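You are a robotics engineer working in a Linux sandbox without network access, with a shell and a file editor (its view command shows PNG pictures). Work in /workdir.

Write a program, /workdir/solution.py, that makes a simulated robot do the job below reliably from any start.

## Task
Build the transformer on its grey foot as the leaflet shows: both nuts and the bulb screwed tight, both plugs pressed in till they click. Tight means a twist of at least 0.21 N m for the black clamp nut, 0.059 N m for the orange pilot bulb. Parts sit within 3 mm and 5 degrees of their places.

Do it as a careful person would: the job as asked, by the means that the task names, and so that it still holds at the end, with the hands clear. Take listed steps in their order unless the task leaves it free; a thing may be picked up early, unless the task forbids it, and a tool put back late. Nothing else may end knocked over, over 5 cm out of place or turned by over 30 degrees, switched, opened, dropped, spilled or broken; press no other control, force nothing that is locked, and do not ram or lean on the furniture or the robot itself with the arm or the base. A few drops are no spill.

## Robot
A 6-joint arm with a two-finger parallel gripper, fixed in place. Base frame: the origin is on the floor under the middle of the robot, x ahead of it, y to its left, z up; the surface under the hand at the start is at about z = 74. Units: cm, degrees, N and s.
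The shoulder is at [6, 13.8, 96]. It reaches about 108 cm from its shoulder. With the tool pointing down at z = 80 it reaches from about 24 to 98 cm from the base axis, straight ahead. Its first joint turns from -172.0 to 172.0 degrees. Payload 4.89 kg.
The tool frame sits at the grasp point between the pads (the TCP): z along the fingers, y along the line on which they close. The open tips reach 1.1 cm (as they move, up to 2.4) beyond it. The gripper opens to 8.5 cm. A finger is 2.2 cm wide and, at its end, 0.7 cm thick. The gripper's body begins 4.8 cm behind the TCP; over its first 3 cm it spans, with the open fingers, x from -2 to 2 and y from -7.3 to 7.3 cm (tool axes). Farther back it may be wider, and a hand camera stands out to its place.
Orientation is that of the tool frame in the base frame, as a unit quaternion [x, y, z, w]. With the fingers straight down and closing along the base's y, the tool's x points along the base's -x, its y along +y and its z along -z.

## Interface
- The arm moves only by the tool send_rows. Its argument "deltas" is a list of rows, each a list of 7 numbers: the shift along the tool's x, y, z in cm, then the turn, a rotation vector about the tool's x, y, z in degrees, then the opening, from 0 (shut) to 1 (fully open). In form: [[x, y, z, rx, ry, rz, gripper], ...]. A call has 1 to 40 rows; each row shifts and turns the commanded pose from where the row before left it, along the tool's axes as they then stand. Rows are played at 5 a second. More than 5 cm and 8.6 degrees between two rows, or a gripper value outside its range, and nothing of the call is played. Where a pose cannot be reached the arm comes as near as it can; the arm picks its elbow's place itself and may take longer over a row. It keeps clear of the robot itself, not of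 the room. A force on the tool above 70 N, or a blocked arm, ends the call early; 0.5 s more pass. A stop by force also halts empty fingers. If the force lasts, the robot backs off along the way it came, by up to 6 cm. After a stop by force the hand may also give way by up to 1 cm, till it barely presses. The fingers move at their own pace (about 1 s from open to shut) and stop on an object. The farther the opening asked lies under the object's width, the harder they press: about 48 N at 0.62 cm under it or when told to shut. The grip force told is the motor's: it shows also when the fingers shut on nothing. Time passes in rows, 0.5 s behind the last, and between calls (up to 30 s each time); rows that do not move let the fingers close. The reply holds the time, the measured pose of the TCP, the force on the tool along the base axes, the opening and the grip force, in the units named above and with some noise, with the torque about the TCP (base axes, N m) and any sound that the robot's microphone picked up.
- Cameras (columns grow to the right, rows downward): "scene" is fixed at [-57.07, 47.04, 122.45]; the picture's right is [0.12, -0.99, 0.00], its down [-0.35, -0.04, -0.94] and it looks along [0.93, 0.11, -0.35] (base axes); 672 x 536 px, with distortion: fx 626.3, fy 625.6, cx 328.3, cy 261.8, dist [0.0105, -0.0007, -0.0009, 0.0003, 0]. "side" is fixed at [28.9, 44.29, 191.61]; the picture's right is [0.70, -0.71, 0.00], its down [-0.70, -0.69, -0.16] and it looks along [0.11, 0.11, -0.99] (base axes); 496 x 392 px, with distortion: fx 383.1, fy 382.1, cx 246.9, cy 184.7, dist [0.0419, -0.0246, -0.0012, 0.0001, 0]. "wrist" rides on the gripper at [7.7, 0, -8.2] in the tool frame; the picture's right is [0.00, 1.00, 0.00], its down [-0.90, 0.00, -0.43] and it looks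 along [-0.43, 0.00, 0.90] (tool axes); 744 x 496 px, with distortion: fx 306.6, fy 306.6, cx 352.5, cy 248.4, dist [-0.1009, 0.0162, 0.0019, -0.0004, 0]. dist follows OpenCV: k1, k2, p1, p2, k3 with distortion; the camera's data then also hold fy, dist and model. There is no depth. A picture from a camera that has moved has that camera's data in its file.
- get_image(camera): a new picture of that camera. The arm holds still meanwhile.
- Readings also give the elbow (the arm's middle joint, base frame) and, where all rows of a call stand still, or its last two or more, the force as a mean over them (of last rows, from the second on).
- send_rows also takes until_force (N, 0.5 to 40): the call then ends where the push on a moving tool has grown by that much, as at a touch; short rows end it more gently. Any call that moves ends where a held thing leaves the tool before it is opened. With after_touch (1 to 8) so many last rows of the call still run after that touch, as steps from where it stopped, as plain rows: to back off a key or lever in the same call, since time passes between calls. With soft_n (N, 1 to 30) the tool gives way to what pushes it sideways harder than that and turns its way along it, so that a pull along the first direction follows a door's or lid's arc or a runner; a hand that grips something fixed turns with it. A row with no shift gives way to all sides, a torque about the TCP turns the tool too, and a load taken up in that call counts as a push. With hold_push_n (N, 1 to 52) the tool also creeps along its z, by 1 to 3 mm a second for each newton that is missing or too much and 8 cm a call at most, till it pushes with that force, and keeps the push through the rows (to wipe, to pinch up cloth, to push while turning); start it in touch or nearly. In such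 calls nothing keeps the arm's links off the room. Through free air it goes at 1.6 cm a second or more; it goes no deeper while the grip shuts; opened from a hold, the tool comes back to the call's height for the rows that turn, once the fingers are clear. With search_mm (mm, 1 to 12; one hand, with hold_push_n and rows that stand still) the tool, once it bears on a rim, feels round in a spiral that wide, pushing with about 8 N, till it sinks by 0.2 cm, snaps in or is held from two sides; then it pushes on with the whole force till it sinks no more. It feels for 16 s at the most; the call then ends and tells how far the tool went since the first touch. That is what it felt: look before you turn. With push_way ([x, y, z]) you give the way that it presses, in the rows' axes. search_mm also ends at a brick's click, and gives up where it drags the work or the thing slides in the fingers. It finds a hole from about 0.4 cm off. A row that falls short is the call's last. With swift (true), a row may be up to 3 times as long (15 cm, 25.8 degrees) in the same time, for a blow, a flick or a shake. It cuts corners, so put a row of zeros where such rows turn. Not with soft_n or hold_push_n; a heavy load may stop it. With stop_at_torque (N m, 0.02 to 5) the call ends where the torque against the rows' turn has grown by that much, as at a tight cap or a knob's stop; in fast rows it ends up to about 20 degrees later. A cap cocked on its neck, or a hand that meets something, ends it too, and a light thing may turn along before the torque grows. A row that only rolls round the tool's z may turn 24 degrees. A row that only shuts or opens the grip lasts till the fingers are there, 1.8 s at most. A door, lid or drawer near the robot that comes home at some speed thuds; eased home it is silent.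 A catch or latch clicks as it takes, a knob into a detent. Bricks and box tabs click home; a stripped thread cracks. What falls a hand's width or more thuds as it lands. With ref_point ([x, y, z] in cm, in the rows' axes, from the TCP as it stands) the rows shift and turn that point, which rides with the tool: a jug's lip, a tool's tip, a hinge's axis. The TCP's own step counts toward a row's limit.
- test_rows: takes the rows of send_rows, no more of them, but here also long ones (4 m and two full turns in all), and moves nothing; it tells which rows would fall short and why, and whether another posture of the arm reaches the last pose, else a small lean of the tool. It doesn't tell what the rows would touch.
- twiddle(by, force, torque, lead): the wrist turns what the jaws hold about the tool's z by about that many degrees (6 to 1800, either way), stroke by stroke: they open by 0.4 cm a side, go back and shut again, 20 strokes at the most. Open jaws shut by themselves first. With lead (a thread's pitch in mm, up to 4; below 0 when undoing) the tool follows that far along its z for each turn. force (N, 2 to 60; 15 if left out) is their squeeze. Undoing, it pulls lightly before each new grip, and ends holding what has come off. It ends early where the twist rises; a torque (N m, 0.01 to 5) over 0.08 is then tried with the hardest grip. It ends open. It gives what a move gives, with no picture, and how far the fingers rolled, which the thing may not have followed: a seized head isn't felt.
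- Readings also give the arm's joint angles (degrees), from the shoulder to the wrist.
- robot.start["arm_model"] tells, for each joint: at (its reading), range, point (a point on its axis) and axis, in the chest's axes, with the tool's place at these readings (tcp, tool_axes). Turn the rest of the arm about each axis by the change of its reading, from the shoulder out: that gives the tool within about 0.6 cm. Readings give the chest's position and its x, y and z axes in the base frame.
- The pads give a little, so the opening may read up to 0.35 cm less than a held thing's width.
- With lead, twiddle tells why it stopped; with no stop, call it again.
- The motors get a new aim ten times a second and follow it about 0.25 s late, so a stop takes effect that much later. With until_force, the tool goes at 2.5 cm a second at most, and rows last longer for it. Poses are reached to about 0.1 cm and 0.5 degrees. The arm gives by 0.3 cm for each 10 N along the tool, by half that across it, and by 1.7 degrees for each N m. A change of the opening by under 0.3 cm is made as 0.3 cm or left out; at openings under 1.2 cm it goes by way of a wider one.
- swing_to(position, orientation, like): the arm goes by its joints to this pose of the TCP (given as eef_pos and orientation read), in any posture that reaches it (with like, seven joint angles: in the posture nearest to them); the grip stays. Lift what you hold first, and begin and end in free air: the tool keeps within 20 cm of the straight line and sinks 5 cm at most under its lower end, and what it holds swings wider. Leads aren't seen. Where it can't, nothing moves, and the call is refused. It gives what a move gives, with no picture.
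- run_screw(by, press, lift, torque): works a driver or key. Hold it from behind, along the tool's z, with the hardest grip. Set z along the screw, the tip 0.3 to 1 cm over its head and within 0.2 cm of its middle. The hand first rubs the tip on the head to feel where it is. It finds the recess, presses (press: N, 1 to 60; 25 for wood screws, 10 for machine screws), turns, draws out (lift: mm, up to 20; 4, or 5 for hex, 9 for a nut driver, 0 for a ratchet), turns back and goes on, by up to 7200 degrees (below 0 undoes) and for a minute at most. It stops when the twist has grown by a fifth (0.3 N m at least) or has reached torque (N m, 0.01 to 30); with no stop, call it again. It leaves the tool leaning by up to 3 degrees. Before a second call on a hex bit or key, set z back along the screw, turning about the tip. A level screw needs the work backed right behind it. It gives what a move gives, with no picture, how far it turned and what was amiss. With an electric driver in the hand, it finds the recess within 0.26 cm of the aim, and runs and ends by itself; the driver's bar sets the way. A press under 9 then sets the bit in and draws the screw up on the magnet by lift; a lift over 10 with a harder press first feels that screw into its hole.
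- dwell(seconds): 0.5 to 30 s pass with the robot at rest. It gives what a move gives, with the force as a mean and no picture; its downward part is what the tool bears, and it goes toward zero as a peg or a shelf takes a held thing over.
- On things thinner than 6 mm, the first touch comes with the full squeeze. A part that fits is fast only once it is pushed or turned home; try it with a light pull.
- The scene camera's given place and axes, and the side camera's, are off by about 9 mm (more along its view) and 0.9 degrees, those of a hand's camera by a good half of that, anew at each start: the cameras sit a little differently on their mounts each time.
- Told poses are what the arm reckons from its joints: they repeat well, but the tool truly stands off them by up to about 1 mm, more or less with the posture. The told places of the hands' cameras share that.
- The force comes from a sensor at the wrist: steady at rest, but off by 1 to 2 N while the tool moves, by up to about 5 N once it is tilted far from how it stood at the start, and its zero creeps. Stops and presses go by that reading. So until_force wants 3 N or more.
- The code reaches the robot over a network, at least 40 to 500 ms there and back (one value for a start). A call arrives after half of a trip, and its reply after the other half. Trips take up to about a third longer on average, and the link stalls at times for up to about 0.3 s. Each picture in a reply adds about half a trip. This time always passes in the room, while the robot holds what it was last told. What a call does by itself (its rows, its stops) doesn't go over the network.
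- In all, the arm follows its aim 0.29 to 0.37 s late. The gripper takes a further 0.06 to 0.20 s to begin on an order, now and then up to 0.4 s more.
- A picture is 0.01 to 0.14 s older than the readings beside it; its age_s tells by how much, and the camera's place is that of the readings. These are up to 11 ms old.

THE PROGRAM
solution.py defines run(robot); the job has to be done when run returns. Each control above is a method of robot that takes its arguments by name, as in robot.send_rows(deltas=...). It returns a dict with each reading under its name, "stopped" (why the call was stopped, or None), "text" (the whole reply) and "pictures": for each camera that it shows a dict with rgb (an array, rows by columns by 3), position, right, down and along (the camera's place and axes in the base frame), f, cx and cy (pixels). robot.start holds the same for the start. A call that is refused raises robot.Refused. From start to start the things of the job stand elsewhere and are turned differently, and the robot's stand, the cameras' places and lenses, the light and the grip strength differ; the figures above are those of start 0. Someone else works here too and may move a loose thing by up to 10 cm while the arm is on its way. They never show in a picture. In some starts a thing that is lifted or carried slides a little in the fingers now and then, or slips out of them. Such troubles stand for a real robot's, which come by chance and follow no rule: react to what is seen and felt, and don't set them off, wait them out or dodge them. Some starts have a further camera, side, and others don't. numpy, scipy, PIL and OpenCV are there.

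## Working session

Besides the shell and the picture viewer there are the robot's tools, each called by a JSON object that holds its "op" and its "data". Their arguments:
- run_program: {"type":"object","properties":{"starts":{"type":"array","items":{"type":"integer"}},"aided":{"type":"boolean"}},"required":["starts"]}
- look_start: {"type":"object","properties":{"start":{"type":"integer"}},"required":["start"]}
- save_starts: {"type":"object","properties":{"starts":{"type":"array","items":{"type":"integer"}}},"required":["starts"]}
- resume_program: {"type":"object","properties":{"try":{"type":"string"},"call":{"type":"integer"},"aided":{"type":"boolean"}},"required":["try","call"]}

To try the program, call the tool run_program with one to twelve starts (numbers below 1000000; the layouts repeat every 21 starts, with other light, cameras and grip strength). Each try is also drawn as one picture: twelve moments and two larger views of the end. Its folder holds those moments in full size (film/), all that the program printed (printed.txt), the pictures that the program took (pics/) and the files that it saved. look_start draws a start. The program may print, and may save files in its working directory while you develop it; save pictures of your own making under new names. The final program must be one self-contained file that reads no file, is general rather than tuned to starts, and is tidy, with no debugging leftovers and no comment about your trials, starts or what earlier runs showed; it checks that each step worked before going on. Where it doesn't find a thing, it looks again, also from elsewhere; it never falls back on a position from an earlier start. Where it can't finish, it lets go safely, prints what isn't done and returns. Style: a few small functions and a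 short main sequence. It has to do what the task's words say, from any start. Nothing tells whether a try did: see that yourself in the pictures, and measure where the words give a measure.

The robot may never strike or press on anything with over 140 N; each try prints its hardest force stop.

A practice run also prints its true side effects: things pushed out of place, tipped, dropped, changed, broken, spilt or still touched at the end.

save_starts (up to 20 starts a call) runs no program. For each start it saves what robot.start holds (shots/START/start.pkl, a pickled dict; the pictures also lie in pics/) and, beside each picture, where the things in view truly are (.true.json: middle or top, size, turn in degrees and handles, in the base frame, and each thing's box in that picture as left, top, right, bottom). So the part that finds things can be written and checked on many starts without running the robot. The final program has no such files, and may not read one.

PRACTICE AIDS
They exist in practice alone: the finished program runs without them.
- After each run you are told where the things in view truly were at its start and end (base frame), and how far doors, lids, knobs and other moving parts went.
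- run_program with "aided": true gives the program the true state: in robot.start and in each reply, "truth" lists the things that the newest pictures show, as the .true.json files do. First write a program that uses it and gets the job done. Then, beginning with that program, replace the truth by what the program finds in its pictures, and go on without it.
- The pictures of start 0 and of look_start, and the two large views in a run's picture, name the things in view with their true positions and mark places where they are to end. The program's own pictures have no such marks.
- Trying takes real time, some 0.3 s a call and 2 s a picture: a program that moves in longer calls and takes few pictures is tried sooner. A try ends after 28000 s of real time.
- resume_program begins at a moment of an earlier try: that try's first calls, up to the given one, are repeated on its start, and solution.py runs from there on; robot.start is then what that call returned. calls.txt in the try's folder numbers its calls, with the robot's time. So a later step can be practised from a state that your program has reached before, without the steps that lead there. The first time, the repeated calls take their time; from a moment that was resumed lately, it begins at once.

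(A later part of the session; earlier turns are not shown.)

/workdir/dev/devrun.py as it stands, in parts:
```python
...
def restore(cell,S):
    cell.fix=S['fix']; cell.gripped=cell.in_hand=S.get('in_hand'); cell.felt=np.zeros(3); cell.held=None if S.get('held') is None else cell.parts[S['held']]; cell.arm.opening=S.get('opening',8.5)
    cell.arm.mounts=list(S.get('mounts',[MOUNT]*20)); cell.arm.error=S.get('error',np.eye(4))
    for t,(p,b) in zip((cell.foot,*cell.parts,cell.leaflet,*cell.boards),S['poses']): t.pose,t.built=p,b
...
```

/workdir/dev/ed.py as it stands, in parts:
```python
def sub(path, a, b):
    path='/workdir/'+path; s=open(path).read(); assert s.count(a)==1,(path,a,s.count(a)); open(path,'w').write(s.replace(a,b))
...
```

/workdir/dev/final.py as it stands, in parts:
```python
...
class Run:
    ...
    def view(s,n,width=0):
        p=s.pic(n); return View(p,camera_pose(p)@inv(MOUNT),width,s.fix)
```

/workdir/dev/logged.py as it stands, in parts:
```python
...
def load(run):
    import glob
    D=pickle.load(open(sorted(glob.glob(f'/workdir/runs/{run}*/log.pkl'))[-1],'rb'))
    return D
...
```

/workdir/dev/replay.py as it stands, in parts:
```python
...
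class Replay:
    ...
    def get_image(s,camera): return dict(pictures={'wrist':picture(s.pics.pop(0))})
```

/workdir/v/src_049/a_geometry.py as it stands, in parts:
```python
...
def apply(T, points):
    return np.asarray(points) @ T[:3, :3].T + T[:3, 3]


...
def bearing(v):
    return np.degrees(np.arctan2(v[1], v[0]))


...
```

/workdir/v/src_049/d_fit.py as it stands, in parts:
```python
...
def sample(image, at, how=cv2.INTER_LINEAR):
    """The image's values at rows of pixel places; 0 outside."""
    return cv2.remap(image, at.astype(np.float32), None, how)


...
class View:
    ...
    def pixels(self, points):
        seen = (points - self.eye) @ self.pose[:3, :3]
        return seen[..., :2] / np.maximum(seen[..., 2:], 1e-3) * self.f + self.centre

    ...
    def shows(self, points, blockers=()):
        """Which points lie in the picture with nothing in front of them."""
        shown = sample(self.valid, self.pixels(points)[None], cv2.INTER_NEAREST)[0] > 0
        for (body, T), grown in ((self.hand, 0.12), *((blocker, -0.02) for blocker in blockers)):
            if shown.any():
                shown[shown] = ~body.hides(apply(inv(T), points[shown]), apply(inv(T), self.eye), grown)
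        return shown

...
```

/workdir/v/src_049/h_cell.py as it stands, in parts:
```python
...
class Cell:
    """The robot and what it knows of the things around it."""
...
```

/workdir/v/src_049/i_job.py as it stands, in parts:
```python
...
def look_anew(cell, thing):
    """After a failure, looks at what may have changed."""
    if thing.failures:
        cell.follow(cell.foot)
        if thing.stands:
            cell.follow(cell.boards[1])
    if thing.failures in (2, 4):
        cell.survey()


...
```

View /workdir/runs/049_start982653/film.png

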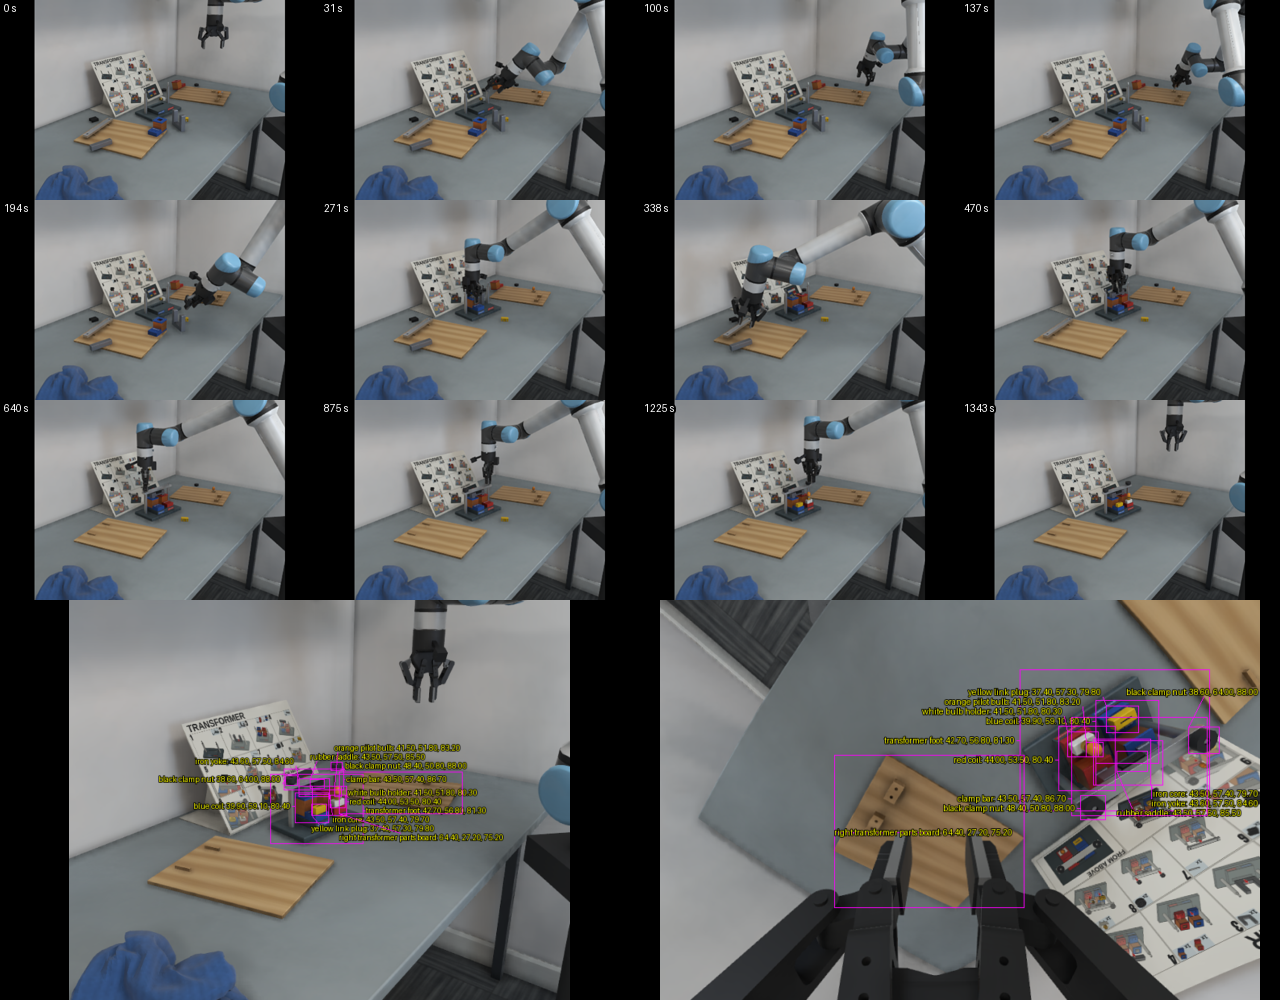

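```bash
cd /workdir && cat > solution.py <<'EOF'
def run(robot):
    print(robot.start["text"][:900])
    for i in range(3):
        r = robot.get_image(camera="wrist")
        print(r.get("clock"), [t for t in r.get("truth", []) if "bulb" in str(t.get("name", t)) and "holder" not in str(t.get("name", t))])
        robot.dwell(seconds=2)
EOF
echo ok
```

```text
ok
```

{"op": "resume_program", "data": {"try": "049_start527693", "call": 44, "aided": true}}

```text
start 527693: the program ran to its end; ended at 130 s after 6 calls; force stops 0; side effects: none; picture: runs/050_start527693/film.png
truly, at the start (base frame, cm): transformer foot middle [71.9, 18.0, 81.3], turned 74.0 degrees; iron core middle [64.8, 36.8, 78.8], turned -31.0 degrees; blue coil middle [48.6, 25.9, 76.6], turned -166.0 degrees; red coil middle [91.0, -13.8, 76.6], turned 171.0 degrees; iron yoke middle [47.4, 56.9, 75.5], turned -123.0 degrees; rubber saddle middle [59.3, 63.1, 75.2], turned 152.0 degrees; clamp bar middle [78.2, 49.8, 76.2], turned -87.0 degrees; black clamp nut middle [76.8, -34.3, 74.8], turned -87.0 degrees; black clamp nut middle [77.6, -9.9, 75.7], turned 58.0 degrees; yellow link plug middle [55.8, 19.0, 74.9], turned 59.0 degrees; white bulb holder middle [54.4, 11.3, 74.9], turned -27.0 degrees; orange pilot bulb middle [66.3, -34.7, 74.9], turned 66.0 degrees
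truly, at the end (base frame, cm): transformer foot middle [71.9, 18.0, 81.3], turned 74.0 degrees; iron core middle [64.8, 36.8, 78.8], turned -31.0 degrees; blue coil middle [48.6, 25.9, 76.6], turned -166.0 degrees; red coil middle [91.0, -13.8, 76.6], turned 171.0 degrees; iron yoke middle [47.4, 56.9, 75.5], turned -123.0 degrees; rubber saddle middle [59.3, 63.1, 75.2], turned 152.0 degrees; clamp bar middle [78.2, 49.8, 76.2], turned -87.0 degrees; black clamp nut middle [76.8, -34.3, 74.8], turned -87.0 degrees; black clamp nut middle [77.6, -9.9, 75.7], turned 58.0 degrees; yellow link plug middle [55.8, 19.0, 74.9], turned 59.0 degrees; white bulb holder middle [54.4, 11.3, 74.9], turned -27.0 degrees; orange pilot bulb middle [60.9, -39.7, 74.9], turned 152.0 degrees; right transformer parts board middle [66.5, -19.6, 75.2], turned -82.0 degrees
clock: 121.3
eef_pos: [66.11, -35.17, 76.82]
orientation: [0.841, 0.54, -0.002, 0.022]
ft_force: [0.1, 0.1, 0.2]
mean force: [0.21, 0.12, 0.21]
torque: [-0.02, 0.02, 0.0]
gripper_width: 1.56
grip_force: 0.2
joint angles: [-41.1, 42.6, 0.0, 90.4, 135.3, 90.9, 73.5]
elbow: [28.1, -18.4, 127.3]
joints allow a turn about the tool's z of: [100.0, -240.0]
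chest position: [-0.01, 0.01, 95.99]
chest axes: [[1.0, 0.0, 0.0], [0.0, 1.0, 0.0], [0.0, 0.0, 1.0]]
None [{'name': 'orange pilot bulb', 'centre': [61.5, -38.6, 74.9], 'size': [1.8, 1.8, 3.6], 'yaw': 152.0, 'tilt': 90, 'foot_top_z': [73.8, 76.0]}]
None [{'name': 'orange pilot bulb', 'centre': [61.3, -39.0, 74.9], 'size': [1.8, 1.8, 3.6], 'yaw': 152.0, 'tilt': 90, 'foot_top_z': [73.8, 76.0]}]
None [{'name': 'orange pilot bulb', 'centre': [61.1, -39.4, 74.9], 'size': [1.8, 1.8, 3.6], 'yaw': 152.0, 'tilt': 90, 'foot_top_z': [73.8, 76.0]}]
```

{"op": "resume_program", "data": {"try": "049_start527693", "call": 42, "aided": true}}

```text
start 527693: the program ran to its end; ended at 126 s after 6 calls; force stops 0; side effects: none; picture: runs/051_start527693/film.png
truly, at the start (base frame, cm): transformer foot middle [71.9, 18.0, 81.3], turned 74.0 degrees; iron core middle [64.8, 36.8, 78.8], turned -31.0 degrees; blue coil middle [48.6, 25.9, 76.6], turned -166.0 degrees; red coil middle [91.0, -13.8, 76.6], turned 171.0 degrees; iron yoke middle [47.4, 56.9, 75.5], turned -123.0 degrees; rubber saddle middle [59.3, 63.1, 75.2], turned 152.0 degrees; clamp bar middle [78.2, 49.8, 76.2], turned -87.0 degrees; black clamp nut middle [76.8, -34.3, 74.8], turned -87.0 degrees; black clamp nut middle [77.6, -9.9, 75.7], turned 58.0 degrees; yellow link plug middle [55.8, 19.0, 74.9], turned 59.0 degrees; white bulb holder middle [54.4, 11.3, 74.9], turned -27.0 degrees; orange pilot bulb middle [66.3, -34.7, 74.9], turned 66.0 degrees
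truly, at the end (base frame, cm): transformer foot middle [71.9, 18.0, 81.3], turned 74.0 degrees; iron core middle [64.8, 36.8, 78.8], turned -31.0 degrees; blue coil middle [48.6, 25.9, 76.6], turned -166.0 degrees; red coil middle [91.0, -13.8, 76.6], turned 171.0 degrees; iron yoke middle [47.4, 56.9, 75.5], turned -123.0 degrees; rubber saddle middle [59.3, 63.1, 75.2], turned 152.0 degrees; clamp bar middle [78.2, 49.8, 76.2], turned -87.0 degrees; black clamp nut middle [76.8, -34.3, 74.8], turned -87.0 degrees; black clamp nut middle [77.6, -9.9, 75.7], turned 58.0 degrees; yellow link plug middle [55.8, 19.0, 74.9], turned 59.0 degrees; white bulb holder middle [54.4, 11.3, 74.9], turned -27.0 degrees; orange pilot bulb middle [61.2, -39.2, 74.9], turned 152.0 degrees; right transformer parts board middle [66.5, -19.6, 75.2], turned -82.0 degrees
clock: 117.3
eef_pos: [66.03, -34.96, 79.78]
orientation: [0.841, 0.54, 0.004, 0.018]
ft_force: [-0.3, 0.0, 0.2]
mean force: [0.22, -0.06, 0.2]
torque: [-0.01, -0.02, -0.01]
gripper_width: 3.44
grip_force: 0.2
joint angles: [-41.3, 39.7, 0.0, 90.1, 131.9, 90.2, 73.3]
elbow: [26.9, -17.4, 128.7]
joints allow a turn about the tool's z of: [100.0, -240.0]
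chest position: [-0.01, 0.01, 95.99]
chest axes: [[1.0, 0.0, 0.0], [0.0, 1.0, 0.0], [0.0, 0.0, 1.0]]
None [{'name': 'orange pilot bulb', 'centre': [61.7, -38.1, 74.9], 'size': [1.8, 1.8, 3.6], 'yaw': 152.0, 'tilt': 90, 'foot_top_z': [73.8, 76.0]}]
None [{'name': 'orange pilot bulb', 'centre': [61.6, -38.5, 74.9], 'size': [1.8, 1.8, 3.6], 'yaw': 152.0, 'tilt': 90, 'foot_top_z': [73.8, 76.0]}]
None [{'name': 'orange pilot bulb', 'centre': [61.4, -38.9, 74.9], 'size': [1.8, 1.8, 3.6], 'yaw': 152.0, 'tilt': 90, 'foot_top_z': [73.8, 76.0]}]
```

```bash
cd /workdir && cp v/final_049.py solution.py && cat src/a_geometry.py && sed -n 1,110p src/b_shapes.py && cat dev/t_wall.py
```

```text
import bisect
import heapq
import itertools
from contextlib import suppress
from dataclasses import dataclass
from functools import lru_cache

import cv2
import numpy as np
from scipy import ndimage
from scipy.optimize import least_squares
from scipy.sparse.csgraph import dijkstra
from scipy.spatial import ConvexHull, cKDTree
from scipy.spatial.transform import Rotation

# ---------------------------------------------------------------- geometry (cm, degrees, 4 x 4 poses)

BENCH = 74.0
UP = np.array([0.0, 0.0, 1.0])
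CHANCE = np.random.default_rng(1)


class Trouble(Exception):
    """A step did not work out."""


def unit(v):
    v = np.asarray(v, float)
    return v / np.maximum(np.linalg.norm(v, axis=-1, keepdims=True), 1e-9)


def dot(a, b):
    return (a * b).sum(-1, keepdims=True)


def pose(place=(0, 0, 0), axes=np.eye(3)):
    T = np.eye(4)
    T[:3, :3], T[:3, 3] = axes, place
    return T


def shift(x=0.0, y=0.0, z=0.0):
    return pose((x, y, z))


def turn(x=0.0, y=0.0, z=0.0):
    return pose(axes=cv2.Rodrigues(np.radians([x, y, z]))[0])


def inv(T):
    return np.linalg.inv(T)


def apply(T, points):
    return np.asarray(points) @ T[:3, :3].T + T[:3, 3]


def moved(T, by):
    """The pose T shifted along the base axes."""
    return pose(T[:3, 3] + by, T[:3, :3])


def turn_between(A, B):
    """Rotation vector from A to B, in A's axes."""
    return np.degrees(Rotation.from_matrix(A[:3, :3].T @ B[:3, :3]).as_rotvec())


def gap(A, B):
    """Distance and angle between two poses."""
    return np.linalg.norm(A[:3, 3] - B[:3, 3]), np.linalg.norm(turn_between(A, B))


def blend(A, B, share):
    return moved(A @ turn(*turn_between(A, B) * share), (B[:3, 3] - A[:3, 3]) * share)


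def heading(degrees):
    return np.array([np.cos(np.radians(degrees)), np.sin(np.radians(degrees)), 0.0])


def bearing(v):
    return np.degrees(np.arctan2(v[1], v[0]))


def slant(v):
    """Angle of a direction from straight up."""
    return np.degrees(np.arccos(np.clip(unit(v)[..., 2], -1, 1)))
from a_geometry import *

# ---------------------------------------------------------------- shapes: unions of convex solids


def block(x, y, z, bevel=0.0):
    """Corners of a box; each extent is a half width or a (from, to) pair."""
    spans = np.array([(-e, e) if np.isscalar(e) else e for e in (x, y, z)], float)
    signs = np.array(list(itertools.product((-1, 1), repeat=3)))
    inner = spans.mean(1) + signs * (np.ptp(spans, axis=1) / 2 - bevel)
    if not bevel:
        return inner
    ways = unit([w for w in itertools.product((0, 1), repeat=3) if any(w)])
    return (inner[:, None] + bevel * signs[:, None] * ways).reshape(-1, 3)


def ring(radius, z, x=0.0, y=0.0, sides=16):
    return np.array([radius * heading((i + 0.5) * 360 / sides) + (x, y, z) for i in range(sides)])


def lathe(*profile, **where):
    """Corners of a round solid from (radius, z) pairs."""
    return np.vstack([ring(radius, z, **where) for radius, z in profile])


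def frame(outer, hole, z):
    """Four boxes around a rectangular hole; outer and hole are (x from, x to, y from, y to)."""
    (a, b, c, d), (e, f, g, h) = outer, hole
    return [block((a, b), (c, g), z), block((a, b), (h, d), z), block((a, e), (g, h), z), block((f, b), (g, h), z)]


def spaced(a, b, step):
    count = max(1, round(np.linalg.norm(b - a) / step))
    return a + (b - a) * ((np.arange(count) + 0.5) / count)[:, None]


class Body:
    """Convex solids, for tests of depth and of sight."""

    def __init__(self, solids):
        self.hulls = [ConvexHull(corners) for corners in solids]
        planes = [np.unique(hull.equations.round(5), axis=0) for hull in self.hulls]
        self.first = np.cumsum([0] + [len(p) for p in planes[:-1]])
        self.planes = np.vstack(planes).astype(np.float32)
        self.corners = np.vstack([hull.points[hull.vertices] for hull in self.hulls])
        self.middle = (self.corners.min(0) + self.corners.max(0)) / 2
        self.half = np.ptp(self.corners, axis=0) / 2
        self.radius = np.linalg.norm(self.corners - self.middle, axis=1).max()

    def heights(self, points):
        return points.astype(np.float32) @ self.planes[:, :3].T + self.planes[:, 3]

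    def distance(self, points):
        """Roughly how far each point lies outside (below 0: inside)."""
        return np.maximum.reduceat(self.heights(points), self.first, axis=-1).min(-1)

    def hides(self, points, eye, grown=-0.01):
        """Whether the body stands between each point and the eye."""
        start, end = self.heights(points) - grown, self.heights(eye) - grown
        crossing = start / np.where(start == end, 1e-9, start - end)
        enter = np.maximum.reduceat(np.where(start > 0, np.where(end > 0, 2, crossing), 0), self.first, axis=1)
        leave = np.minimum.reduceat(np.where((end > 0) & (start <= 0), crossing, 1), self.first, axis=1)
        return (enter < leave).any(1)


class Shape(Body):
    """A body with what a camera sees of it: points on its edges and coloured points on its skin."""

    def __init__(self, solids, rims=(), step=0.25, crease=53):
        super().__init__([corners for _, corners in solids])
        edges = [e for hull in self.hulls for e in self.hull_edges(hull, step)]
        edges = np.array(edges)
        edges = [*edges[self.exposed(edges)]]
        for corners, normal in rims:
            for a, b in zip(corners, np.roll(corners, 1, axis=0)):
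                edges += [(p, unit(b - a), normal, normal) for p in spaced(a, b, step)]
        self.edge, self.along, self.left, self.right = np.array(edges, float).transpose(1, 0, 2)
        bend = (self.left * self.right).sum(1)
        self.sharp = (bend < np.cos(np.radians(crease))) | (bend > 0.9999)
        skin = [(p, normal, colour) for hull, (colour, _) in zip(self.hulls, solids)
                for p, normal in self.hull_skin(hull, 2 * step)]
        points, normals, colours = map(np.array, zip(*skin))
        outside = self.distance(points + 0.05 * normals) > 0
        self.skin, self.normal, self.colour = points[outside], normals[outside], colours[outside]

    @staticmethod
    def hull_edges(hull, step):
        for i, others in enumerate(hull.neighbors):
            for k, j in enumerate(others):
                left, right = hull.equations[[i, j], :3]
                if i < j and left @ right < 0.9998:
                    a, b = hull.points[np.delete(hull.simplices[i], k)]
                    if np.linalg.norm(b - a) > 0.4 * step:
                        yield from ((p, unit(b - a), left, right) for p in spaced(a, b, step))

    @staticmethod
    def hull_skin(hull, step):
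        triangles = hull.points[hull.simplices]
        areas = np.linalg.norm(np.cross(*(triangles[:, 1:] - triangles[:, :1]).transpose(1, 0, 2)), axis=1) / 2
        count = int(hull.area / step ** 2) + 1
        which = np.searchsorted(np.cumsum(areas), (np.arange(count) + 0.5) / count * areas.sum())
        u, v = (np.arange(count) * [[0.7548777], [0.5698403]] + 0.3) % 1
        shares = np.array([1 - np.sqrt(u), np.sqrt(u) * (1 - v), np.sqrt(u) * v]).T
        return zip((triangles[which] * shares[..., None]).sum(1), hull.equations[which, :3])

    def exposed(self, edges):
        """Leaves out edges that are buried or that only seam two flush solids."""
        points, along, left, _ = edges.transpose(1, 0, 2)
        probes = [points + 0.03 * (c * left + s * np.cross(along, left))
                  for c, s, _ in map(heading, np.arange(2.5, 360, 5))]
from t_parts import *
cell=Cell(Fake); ims=[]
for run in FULL:
    D=load(run); tr,fix=prep(D,cell); L=cell.leaflet.pose
    V=views(D,'wide',fix)+views(D,'foot',fix)+views(D,'survey',fix); ground=plane(L,np.arange(-50,60,2),np.arange(-54,6,2)).reshape(-1,3)
    C=[Clues(v,ground,[(cell.leaflet.shape,L)]) for v in V]; out=[]
    for g,ax,ts in ((plane(L,np.arange(50,80,.5),np.arange(-40,0,1.)),1,np.arange(50,80,.5)),(plane(L,np.r_[-50:-25,25:50]*1.,np.arange(0,25,.5)),0,np.arange(0,25,.5))):
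        a=0;n=.01
        for c in C:
            at=c.view.pixels(g); a=a+sample(c.maps(['bench'],np.s_[::2,::2])[1][...,0],at/2).sum(ax); n=n+sample(c.open,at).sum(ax)
        pr=a/n; out.append(ts[np.argmin(np.diff(ndimage.gaussian_filter1d(pr,1)))]+.25)
    print(run,out,L[:2,3],euler(L)[0].round(),'corner',apply(L,(*out,0))[:2])
```

```bash
cd /workdir && cat dev/ed.py dev/rebuild.py dev/final.py dev/cfg.py && cat dev/devrun.py && cat dev/exp1.py && cat build.py
```

```text
def sub(path, a, b):
    path='/workdir/'+path; s=open(path).read(); assert s.count(a)==1,(path,a,s.count(a)); open(path,'w').write(s.replace(a,b))
def between(path,a,b,new):
    path='/workdir/'+path; s=open(path).read(); i=s.index(a); j=s.index(b,i) if b else len(s); open(path,'w').write(s[:i]+new+s[j:])
A,B,C,D,E,F,G,H,I=('src/'+n+'.py' for n in 'a_geometry b_shapes c_parts d_fit e_arm f_world g_find h_cell i_job'.split())
# rebuild.py RUN : state after the survey of a final-build run, from its pictures -> v/RUN.pkl
from final import *
from devrun import state
R=Run(sys.argv[1]); cell=Cell(Fake); it=iter(R.calls); cell.travel=lambda T:None
def look():
    p=R.pic(next(it)); return View(p,camera_pose(p)@inv(MOUNT),OPEN,cell.fix)
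cell.look=look; cell.look_at=lambda *a,**k:look()
p=json.load(open(R.d+'/pics/000_scene.json')); p['rgb']=cv2.imread(R.d+'/pics/000_scene.png')[...,::-1].copy()
class Rb: start={'pictures':{'scene':p}}
cell.arm.robot=Rb
V=cell.find_furniture(); cell.measure_furniture(V); cell.survey(V); print(*(f'{p.name} {p.middle.round(1) if p.pose is not None else None};' for p in (cell.foot,*cell.parts)))
pickle.dump(state(cell),open(f'/workdir/v/{sys.argv[1]}.pkl','wb'))
# views from the pics/ folder of a run of the final build, by call number
from data import *
import glob,json
class Run:
    def __init__(s,prefix):
        s.d=sorted(glob.glob(f'/workdir/runs/{prefix}*'))[-1]
        calls=[int(l.split()[0]) for l in open(s.d+'/calls.txt') if 'get_image' in l]
        files=sorted((f for f in glob.glob(s.d+'/pics/*_wrist.json') if '/000_' not in f),key=lambda f:int(f.split('/')[-1].split('_')[0]))
        s.files=dict(zip(calls,files)); s.calls=calls; s.fix=np.eye(4)
    def pic(s,n):
        f=s.files[n]; p=json.load(open(f)); p['rgb']=cv2.imread(f[:-4]+'png')[...,::-1].copy(); return p
    def view(s,n,width=0):
        p=s.pic(n); return View(p,camera_pose(p)@inv(MOUNT),width,s.fix)
from i_job import *
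import i_job
RESUME=('040_start380298',379)
QUICK=False   # nuts are set on but not screwed
PARK_ONLY=False
def job(cell,mark):
    if not cell.parts[0].built or not raised(cell.parts[-1]):
        mark('park')
        persist(cell,park,cell.parts[-1],tries=3)
    for p in cell.parts*(not PARK_ONLY):
        if p.built: continue
        mark(p.name)
        if not persist(cell,set_nut if QUICK and p.name=='nut' else mount,p,tries=6): print('! GAVE UP',p.name); break
def set_nut(cell,p):
    if not sits(cell,p,p.rise):
        place(cell,p,p.base)
        if not sits(cell,p,p.rise): raise Trouble('nut does not sit')
    p.built=True
import sys,traceback; sys.path.insert(0,'/workdir/dev')
from logged import *
from i_job import *
def state(cell): return dict(fix=cell.fix,poses=[(t.pose,t.built) for t in (cell.foot,*cell.parts,cell.leaflet,*cell.boards)],in_hand=cell.in_hand,gripped=cell.gripped,held=cell.held and cell.parts.index(cell.held),opening=cell.arm.opening,mounts=cell.arm.mounts[:20],error=cell.arm.error)
def restore(cell,S):
    cell.fix=S['fix']; cell.gripped=cell.in_hand=S.get('in_hand'); cell.felt=np.zeros(3); cell.held=None if S.get('held') is None else cell.parts[S['held']]; cell.arm.opening=S.get('opening',8.5)
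    cell.arm.mounts=list(S.get('mounts',[MOUNT]*20)); cell.arm.error=S.get('error',np.eye(4))
    for t,(p,b) in zip((cell.foot,*cell.parts,cell.leaflet,*cell.boards),S['poses']): t.pose,t.built=p,b
def run(robot):
    import cfg
    robot=Logged(robot); cell=Cell(robot); states={}; t0=time.time()
    robot.state=lambda:state(cell)
    def mark(name): robot.tag=name; states[robot.n]=state(cell); print('==',name,robot.n,'t=%.0f'%(time.time()-t0))
    try:
        if robot.start['clock']>1:
            restore(cell,load(cfg.RESUME[0])['states'][cfg.RESUME[1]]); robot.n=cfg.RESUME[1]
        else: look_round(cell); print('found',*(f'{p.name} {apply(p.pose,p.shape.middle).round(1) if p.pose is not None else None};' for p in (cell.foot,*cell.parts,cell.leaflet,*cell.boards)))
        cfg.job(cell,mark)
        mark('end')
    except Exception as e: traceback.print_exc(file=sys.stdout); print('!',repr(e))
    robot.save(states=states)
import sys,traceback; sys.path.insert(0,'/workdir/dev')
from logged import *
from devrun import *
import i_job
def run(robot):
    robot=Logged(robot); cell=Cell(robot); arm=cell.arm
    restore(cell,pickle.load(open('/workdir/v/042_start90990.pkl','rb')))
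    try:
        arm.opening=arm.width; cell.look()
        for p in cell.parts[:8]: p.pose,p.built=nominal(p),True
        plug,holder,bulb=cell.parts[8:]
        plug.pose=moved(nominal(plug),0.58*UP); bulb.pose=cell.boards[1].pose@bulb.stands[0]
        for p in cell.parts[8:]:
            print('==',p.name); print(persist(cell,mount,p))
    except Exception: traceback.print_exc(file=sys.stdout)
    robot.save()
# build.py final|dev : writes solution.py
import sys,glob,re
if sys.argv[1]=='dev':
    open('/workdir/solution.py','w').write("import sys; sys.path.insert(0,'/workdir/dev')\nfrom devrun import run\n"); sys.exit()
out=open('/workdir/src/header.txt').read()
for f in sorted(glob.glob('/workdir/src/?_*.py')):
    s=re.sub(r'^from [a-i]_\w+ import \*\n','\n',open(f).read())
    out+=s
out=''.join(l for l in out.splitlines(True) if not l.rstrip().endswith('# dbg')).replace('"! Trouble','"Trouble')
open('/workdir/solution.py','w').write(out)
```

```bash
cd /workdir/dev && OMP_NUM_THREADS=1 timeout 500 python t_wall.py 2>&1 | tail -30; grep -n "WALLS\|ROOM\|leaflet" ../src/*.py | cut -c1-150
```

```text
007_start1 [np.float64(65.25), np.float64(11.75)] [88.1 -8. ] -90.0 corner [ 99.85 -73.25]
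007_start17 [np.float64(64.25), np.float64(12.25)] [38.  83.1] 0.0 corner [102.25  95.35]
008_start3 [np.float64(64.25), np.float64(11.75)] [38.  83.1] 0.0 corner [102.25  94.85]
008_start5 [np.float64(64.75), np.float64(12.25)] [93.1 17. ] -90.0 corner [105.35 -47.75]
008_start9 [np.float64(64.25), np.float64(12.25)] [88.4 -9.3] -90.0 corner [100.65 -73.55]
008_start11 [np.float64(64.25), np.float64(11.75)] [38.  83.1] 0.0 corner [102.25  94.85]
008_start13 [np.float64(64.75), np.float64(11.75)] [73.3 65.6] -45.0 corner [127.39  28.12]
008_start16 [np.float64(64.25), np.float64(11.75)] [43.  83.1] 0.0 corner [107.25  94.85]
008_start18 [np.float64(64.25), np.float64(11.75)] [93.1  7. ] -90.0 corner [104.85 -57.25]
../src/c_parts.py:69:    """The foot and its parts in the order of the leaflet."""
../src/f_world.py:5:WALLS = [block((-150, 150), (12, 30), (0, 120)), block((64.5, 90), (-120, 30), (0, 120)),
../src/f_world.py:9:ROOM = Body([*WALLS, PROP])                             # walls, cupboard, floor and leaflet, in the leaflet's axes
../src/f_world.py:10:TIGHT_ROOM = Body([*WALLS, PROP * (0.87, 1, 1)])        # the same where the leaflet's edge may be brushed
../src/f_world.py:188:    for (scant, room), up in itertools.product(((False, ROOM), (True, ROOM), (True, TIGHT_ROOM)), thing.rests):
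../src/f_world.py:214:def free_spot(obstacles, leaflet, near, whim=0):
../src/f_world.py:216:    spots = plane(leaflet, range(-44, 45, 2), range(-52, -20, 2)).reshape(-1, 3) * (1, 1, 0) + BENCH * UP
../src/g_find.py:191:def find_leaflet(clues, guess, step):
../src/g_find.py:192:    """Where the leaflet stands, within 12 steps of the guess: its lower rim is brighter than what lies around it."""
../src/g_find.py:207:        raise Trouble("the leaflet is not to be seen")
../src/h_cell.py:36:        self.leaflet, self.boards = Thing("leaflet", ROOM), make_boards()
../src/h_cell.py:47:        return [(t.shape, t.pose) for t in (self.leaflet, *self.things(*skip)) if t.pose is not None]
../src/h_cell.py:81:        return plane(self.leaflet.pose, range(-50, 60, 2), range(-54, 6, 2)).reshape(-1, 3)
../src/h_cell.py:89:        """Places the boards, the leaflet behind them and the foot between them."""
../src/h_cell.py:106:        self.leaflet.pose = find_leaflet([Clues(view, ground, ()) for view in views], between @ shift(y=27), 1)
../src/h_cell.py:107:        known.append((Body([PROP]), self.leaflet.pose))
../src/h_cell.py:111:        """Finds the leaflet, the foot and the boards roughly; gives the views."""
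../src/h_cell.py:141:            self.leaflet.pose = find_leaflet([Clues(view, self.ground(), ()) for view in views], self.leaflet.pose, step)
../src/h_cell.py:165:                views.append(self.look_at(apply(self.leaflet.pose, (x, y, 9)), 27, target=self.foot))
../src/h_cell.py:168:        grid = plane(self.leaflet.pose, np.arange(-62, 63, 0.7), np.arange(-58, 10, 0.7))
../src/i_job.py:23:    spot = free_spot(obstacles, cell.leaflet.pose, thing.pose[:3, 3], thing.failures)
../src/i_job.py:330:    """One step of the leaflet."""
../src/i_job.py:360:    grasp, spot = Grasp(inv(cell.in_hand), round(arm.width, 1), 0, 0), free_spot(obstacles, cell.leaflet.pose, arm.pose[:3, 3])
../src/i_job.py:409:    bearings = bearing(cell.leaflet.pose[:3, 3] - SHOULDER) + np.arange(-60, 60, 0.4)
```

```bash
cd /workdir && sed -n 110,200p src/b_shapes.py && cat src/d_fit.py | sed -n 1,75p
```

```text
                  for c, s, _ in map(heading, np.arange(2.5, 360, 5))]
        inside = sum(self.distance(p) < 0 for p in probes)
        return (inside != 36) & (inside < 70)

    def outline(self, eye):
        """Indices of the edge points that show from the eye, given in the shape's axes."""
        sight = unit(eye - self.edge)
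        left, right = (sight * self.left).sum(1), (sight * self.right).sum(1)
        facing = np.where(self.sharp, np.maximum(left, right) > 0.1, left * right < 0)
        chosen = np.flatnonzero(facing)
        return chosen[~self.hides(self.edge[chosen] + 0.03 * unit(self.left + self.right)[chosen], eye)]

    def face(self, eye):
        """Indices of the skin points that show from the eye."""
        chosen = np.flatnonzero((unit(eye - self.skin) * self.normal).sum(1) > 0.2)
        return chosen[~self.hides(self.skin[chosen] + 0.03 * self.normal[chosen], eye)]


def finger_drop(width):
    """How much farther than when open the finger tips reach at this opening."""
    return np.sqrt(5.715 ** 2 - (width / 2 - 0.49) ** 2) - 4.304


def hand_solids(width):
    """The gripper and its camera in the tool's axes; the first two solids are the finger tips."""
    y, z = width / 2, finger_drop(width) * 0.94
    swing = np.radians(41.1) - np.arcsin((y - 0.49) / 5.715)
    knuckle = (3.06 + 3.18 * np.cos(swing - 0.13), -8.34 + 3.18 * np.sin(swing - 0.13))

    def link(half, *joints):
        return np.array([(x, a + 0.62 * c, b + 0.62 * s) for a, b in joints for x in (-half, half)
                         for c, s, _ in map(heading, range(0, 360, 60))])

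    finger = [np.vstack([block(1.1, (y, y + 0.72), (z - 2.65, z + 1.1)), block(0.8, (y, y + 1.3), (z - 2.65, z - 1.4))]),
              link(1.35, (y + 0.8, z - 3.2), (y + 2.5, z - 4.04)),
              link(1.95, (1.27, -7.69), (y + 0.8, z - 3.38)),
              link(1.35, (y + 2.5, z - 4.04), knuckle, (3.06, -8.34))]
    camera = apply(shift(7.7, 0, -8.2) @ turn(y=-25.5), block(1.5, 1.5, (-3.2, -0.2)))
    return [*(solid * (1, side, 1) for solid in finger for side in (1, -1)),
            np.vstack([block(2.0, 2.2, (-7.8, -4.8)), block(2.0, 3.7, (-8.5, -7.0))]),
            np.vstack([block(2.0, 3.7, (-8.5, -7.4)), lathe((3.9, -9.6), (3.9, -20), sides=12)]),
            block((-5.9, -3), 1.8, (-12.3, -8.0)),
            np.vstack([camera, block((3, 4), 0.7, (-13, -11.5))])]
from c_parts import *

# ---------------------------------------------------------------- pictures, and poses fitted to their edges

MOUNT = shift(7.7, 0, -8.2) @ turn(y=-25.5) @ turn(z=90)


@lru_cache(None)
def hand_body(width):
    return Body(hand_solids(width)[:9])


def sample(image, at, how=cv2.INTER_LINEAR):
    """The image's values at rows of pixel places; 0 outside."""
    return cv2.remap(image, at.astype(np.float32), None, how)


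def camera_pose(picture):
    return pose(picture["position"], Rotation.from_matrix(np.array([picture[a] for a in ("right", "down", "along")]).T).as_matrix())


class View:
    """A picture freed of its distortion."""

    def __init__(self, picture, tool, width, fix=np.eye(4)):
        self.pose = camera_pose(picture) @ fix
        self.tool, self.hand = tool, (hand_body(round(width, 1)), tool)
        rows, columns = picture["rgb"].shape[:2]
        self.f, self.centre = picture["f"], np.array([picture["cx"] + 40, picture["cy"] + 20])
        lens = np.array([[self.f, 0, picture["cx"]], [0, picture.get("fy", self.f), picture["cy"]], [0, 0, 1]])
        ideal = np.array([[self.f, 0, self.centre[0]], [0, self.f, self.centre[1]], [0, 0, 1]])
        x, y = cv2.initUndistortRectifyMap(lens, np.array(picture.get("dist", np.zeros(5)), float), None, ideal,
                                           (columns + 80, rows + 40), cv2.CV_32FC1)
        self.rgb = cv2.remap(np.ascontiguousarray(picture["rgb"]), x, y, cv2.INTER_CUBIC, borderMode=cv2.BORDER_REPLICATE)
        self.valid = np.uint8((x > 2) & (x < columns - 3) & (y > 2) & (y < rows - 3))
        smooth = cv2.GaussianBlur(np.sqrt(self.rgb + np.float32(8)), (0, 0), 0.7)
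        self.dx, self.dy = cv2.Sobel(smooth, -1, 1, 0, scale=1 / 8), cv2.Sobel(smooth, -1, 0, 1, scale=1 / 8)

    @property
    def eye(self):
        return self.pose[:3, 3]

    def pixels(self, points):
        seen = (points - self.eye) @ self.pose[:3, :3]
        return seen[..., :2] / np.maximum(seen[..., 2:], 1e-3) * self.f + self.centre

    def paint(self, mask, corners):
        """Clears the mask where a convex solid covers it."""
        depth = (corners - self.eye) @ self.pose[:3, 2] - 1
        near, far = corners[depth <= 0], corners[depth > 0]
        if len(far):
            cuts = far[:, None] + (near - far[:, None]) * (depth[depth > 0, None] / np.subtract.outer(depth[depth > 0], depth[depth <= 0]))[..., None]
            cv2.fillConvexPoly(mask, cv2.convexHull(np.int32(self.pixels(np.vstack([far, *cuts])))), 0)

    def shows(self, points, blockers=()):
        """Which points lie in the picture with nothing in front of them."""
        shown = sample(self.valid, self.pixels(points)[None], cv2.INTER_NEAREST)[0] > 0
        for (body, T), grown in ((self.hand, 0.12), *((blocker, -0.02) for blocker in blockers)):
            if shown.any():
                shown[shown] = ~body.hides(apply(inv(T), points[shown]), apply(inv(T), self.eye), grown)
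        return shown

    def nearest_edges(self, at, normals, reach):
        """How far along each normal an edge lies, in pixels, and how distinct it is."""
        steps = np.arange(-reach - 0.5, reach + 0.6, 0.5)
        line = at[:, None] + steps[:, None] * normals[:, None]
        sideways = normals[:, None, ::-1] * (1, -1)
        slope = sum(sample(self.dx, line + k * sideways) * normals[:, None, :1]
                    + sample(self.dy, line + k * sideways) * normals[:, None, 1:] for k in (-1, 0, 1))
        slope = np.linalg.norm(slope / 3, axis=2)
        before, here, after = slope[:, :-2], slope[:, 1:-1], slope[:, 2:]
        merit = np.where((here >= before) & (here > after), np.sqrt(here) * np.exp(-0.5 * (steps[1:-1] / reach) ** 2), 0)
        best = np.arange(len(at)), merit.argmax(1)
        offset = steps[1:-1][best[1]] + 0.25 * (before - after)[best] / np.minimum((before - 2 * here + after)[best], -1e-6)
        return np.where(merit[best] > 0, [offset, np.clip((here[best] - 0.06) / 0.2, 0, 1)], 0)
```

```bash
cd /workdir/dev && cat > t.py <<'EOF'
from final import *
from devrun import restore
R=Run('049_start527693'); cell=Cell(Fake); restore(cell,pickle.load(open('/workdir/v/049_start527693.pkl','rb'))); R.fix=cell.fix
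L=cell.leaflet.pose; print(L[:3,3],bearing(L[:3,0]))
ims=[]
for n in R.calls:
    if n<64: continue
    v=R.view(n,8.5); p=apply(L,(65.7,0,0.9)); 
    for yy in (-36,):
        P=np.array([57,p[1],74.9]); d=np.linalg.norm(v.eye-P); at=v.pixels(P)
        if d<32 and 60<at[0]<760 and 60<at[1]<400 and v.shows(P[None])[0] and len(ims)<6:
            im=v.rgb.copy()
            for x,c in ((64.5,(255,0,0)),(66.6,(0,255,0))):
                for q in v.pixels(apply(L,[(x,y,0) for y in np.arange(-55,-15,1.)])): cv2.circle(im,tuple(int(a) for a in q),1,c,-1)
            cv2.putText(im,str(n),(20,40),0,1,(255,255,0),2); ims.append(im)
print(len(ims))
while len(ims)<4: ims.append(ims[0]*0)
cv2.imwrite('/workdir/v/w.png',np.vstack([np.hstack(ims[:2]),np.hstack(ims[2:4])])[...,::-1])
EOF
OMP_NUM_THREADS=1 python t.py
```

```text
[93.11 17.14 74.  ] -90.2109588450135
2
```

View /workdir/v/w.png

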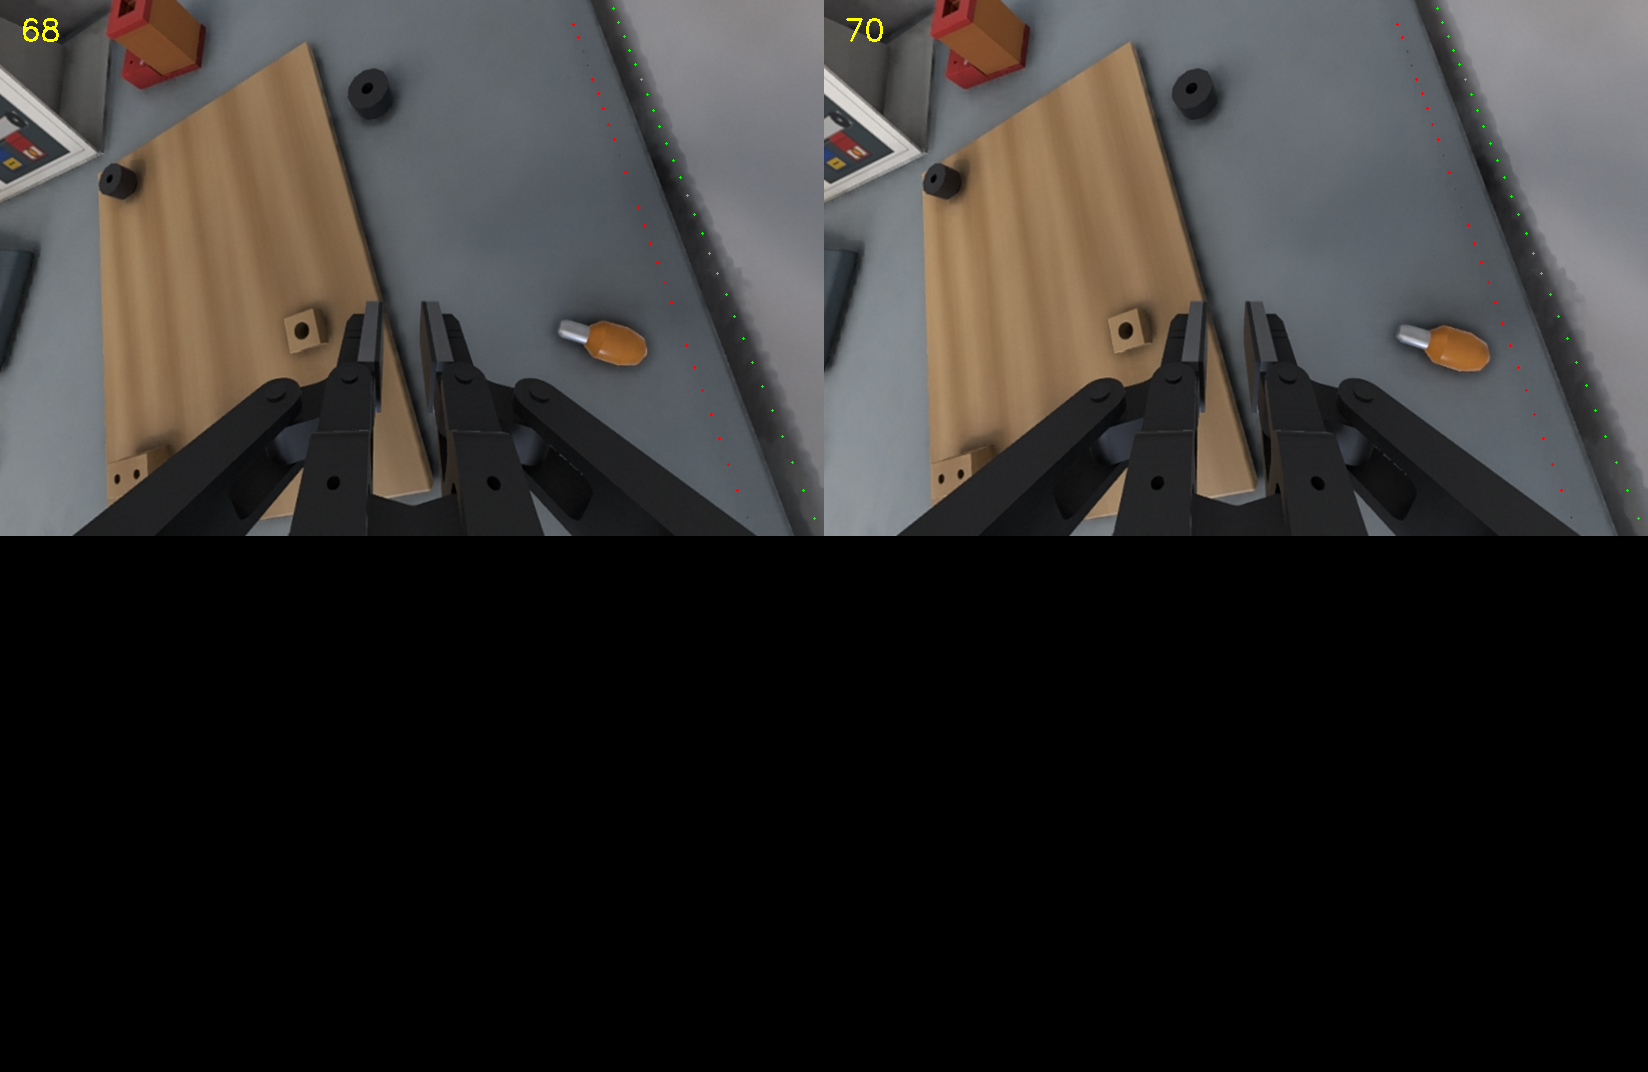

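```bash
cd /workdir/dev && python - <<'EOF'
from ed import *
sub(I,'''    """After a failure, looks at what may have changed."""
    if thing.failures:
''','''    """After a failure, looks at what may have changed; but a part that was missed once may be rolling away, and comes first."""
    if thing.failures > bool(thing.missed):
''')
sub('dev/cfg.py','PARK_ONLY=False','PARK_ONLY=True')
EOF
cd .. && python build.py dev && cat solution.py && python -c "
import random;print(random.SystemRandom().sample(range(100,10**6),11))"
```

```text
import sys; sys.path.insert(0,'/workdir/dev')
from devrun import run
[265780, 639771, 285885, 753886, 552601, 643300, 350022, 223675, 783863, 865448, 772362]
```

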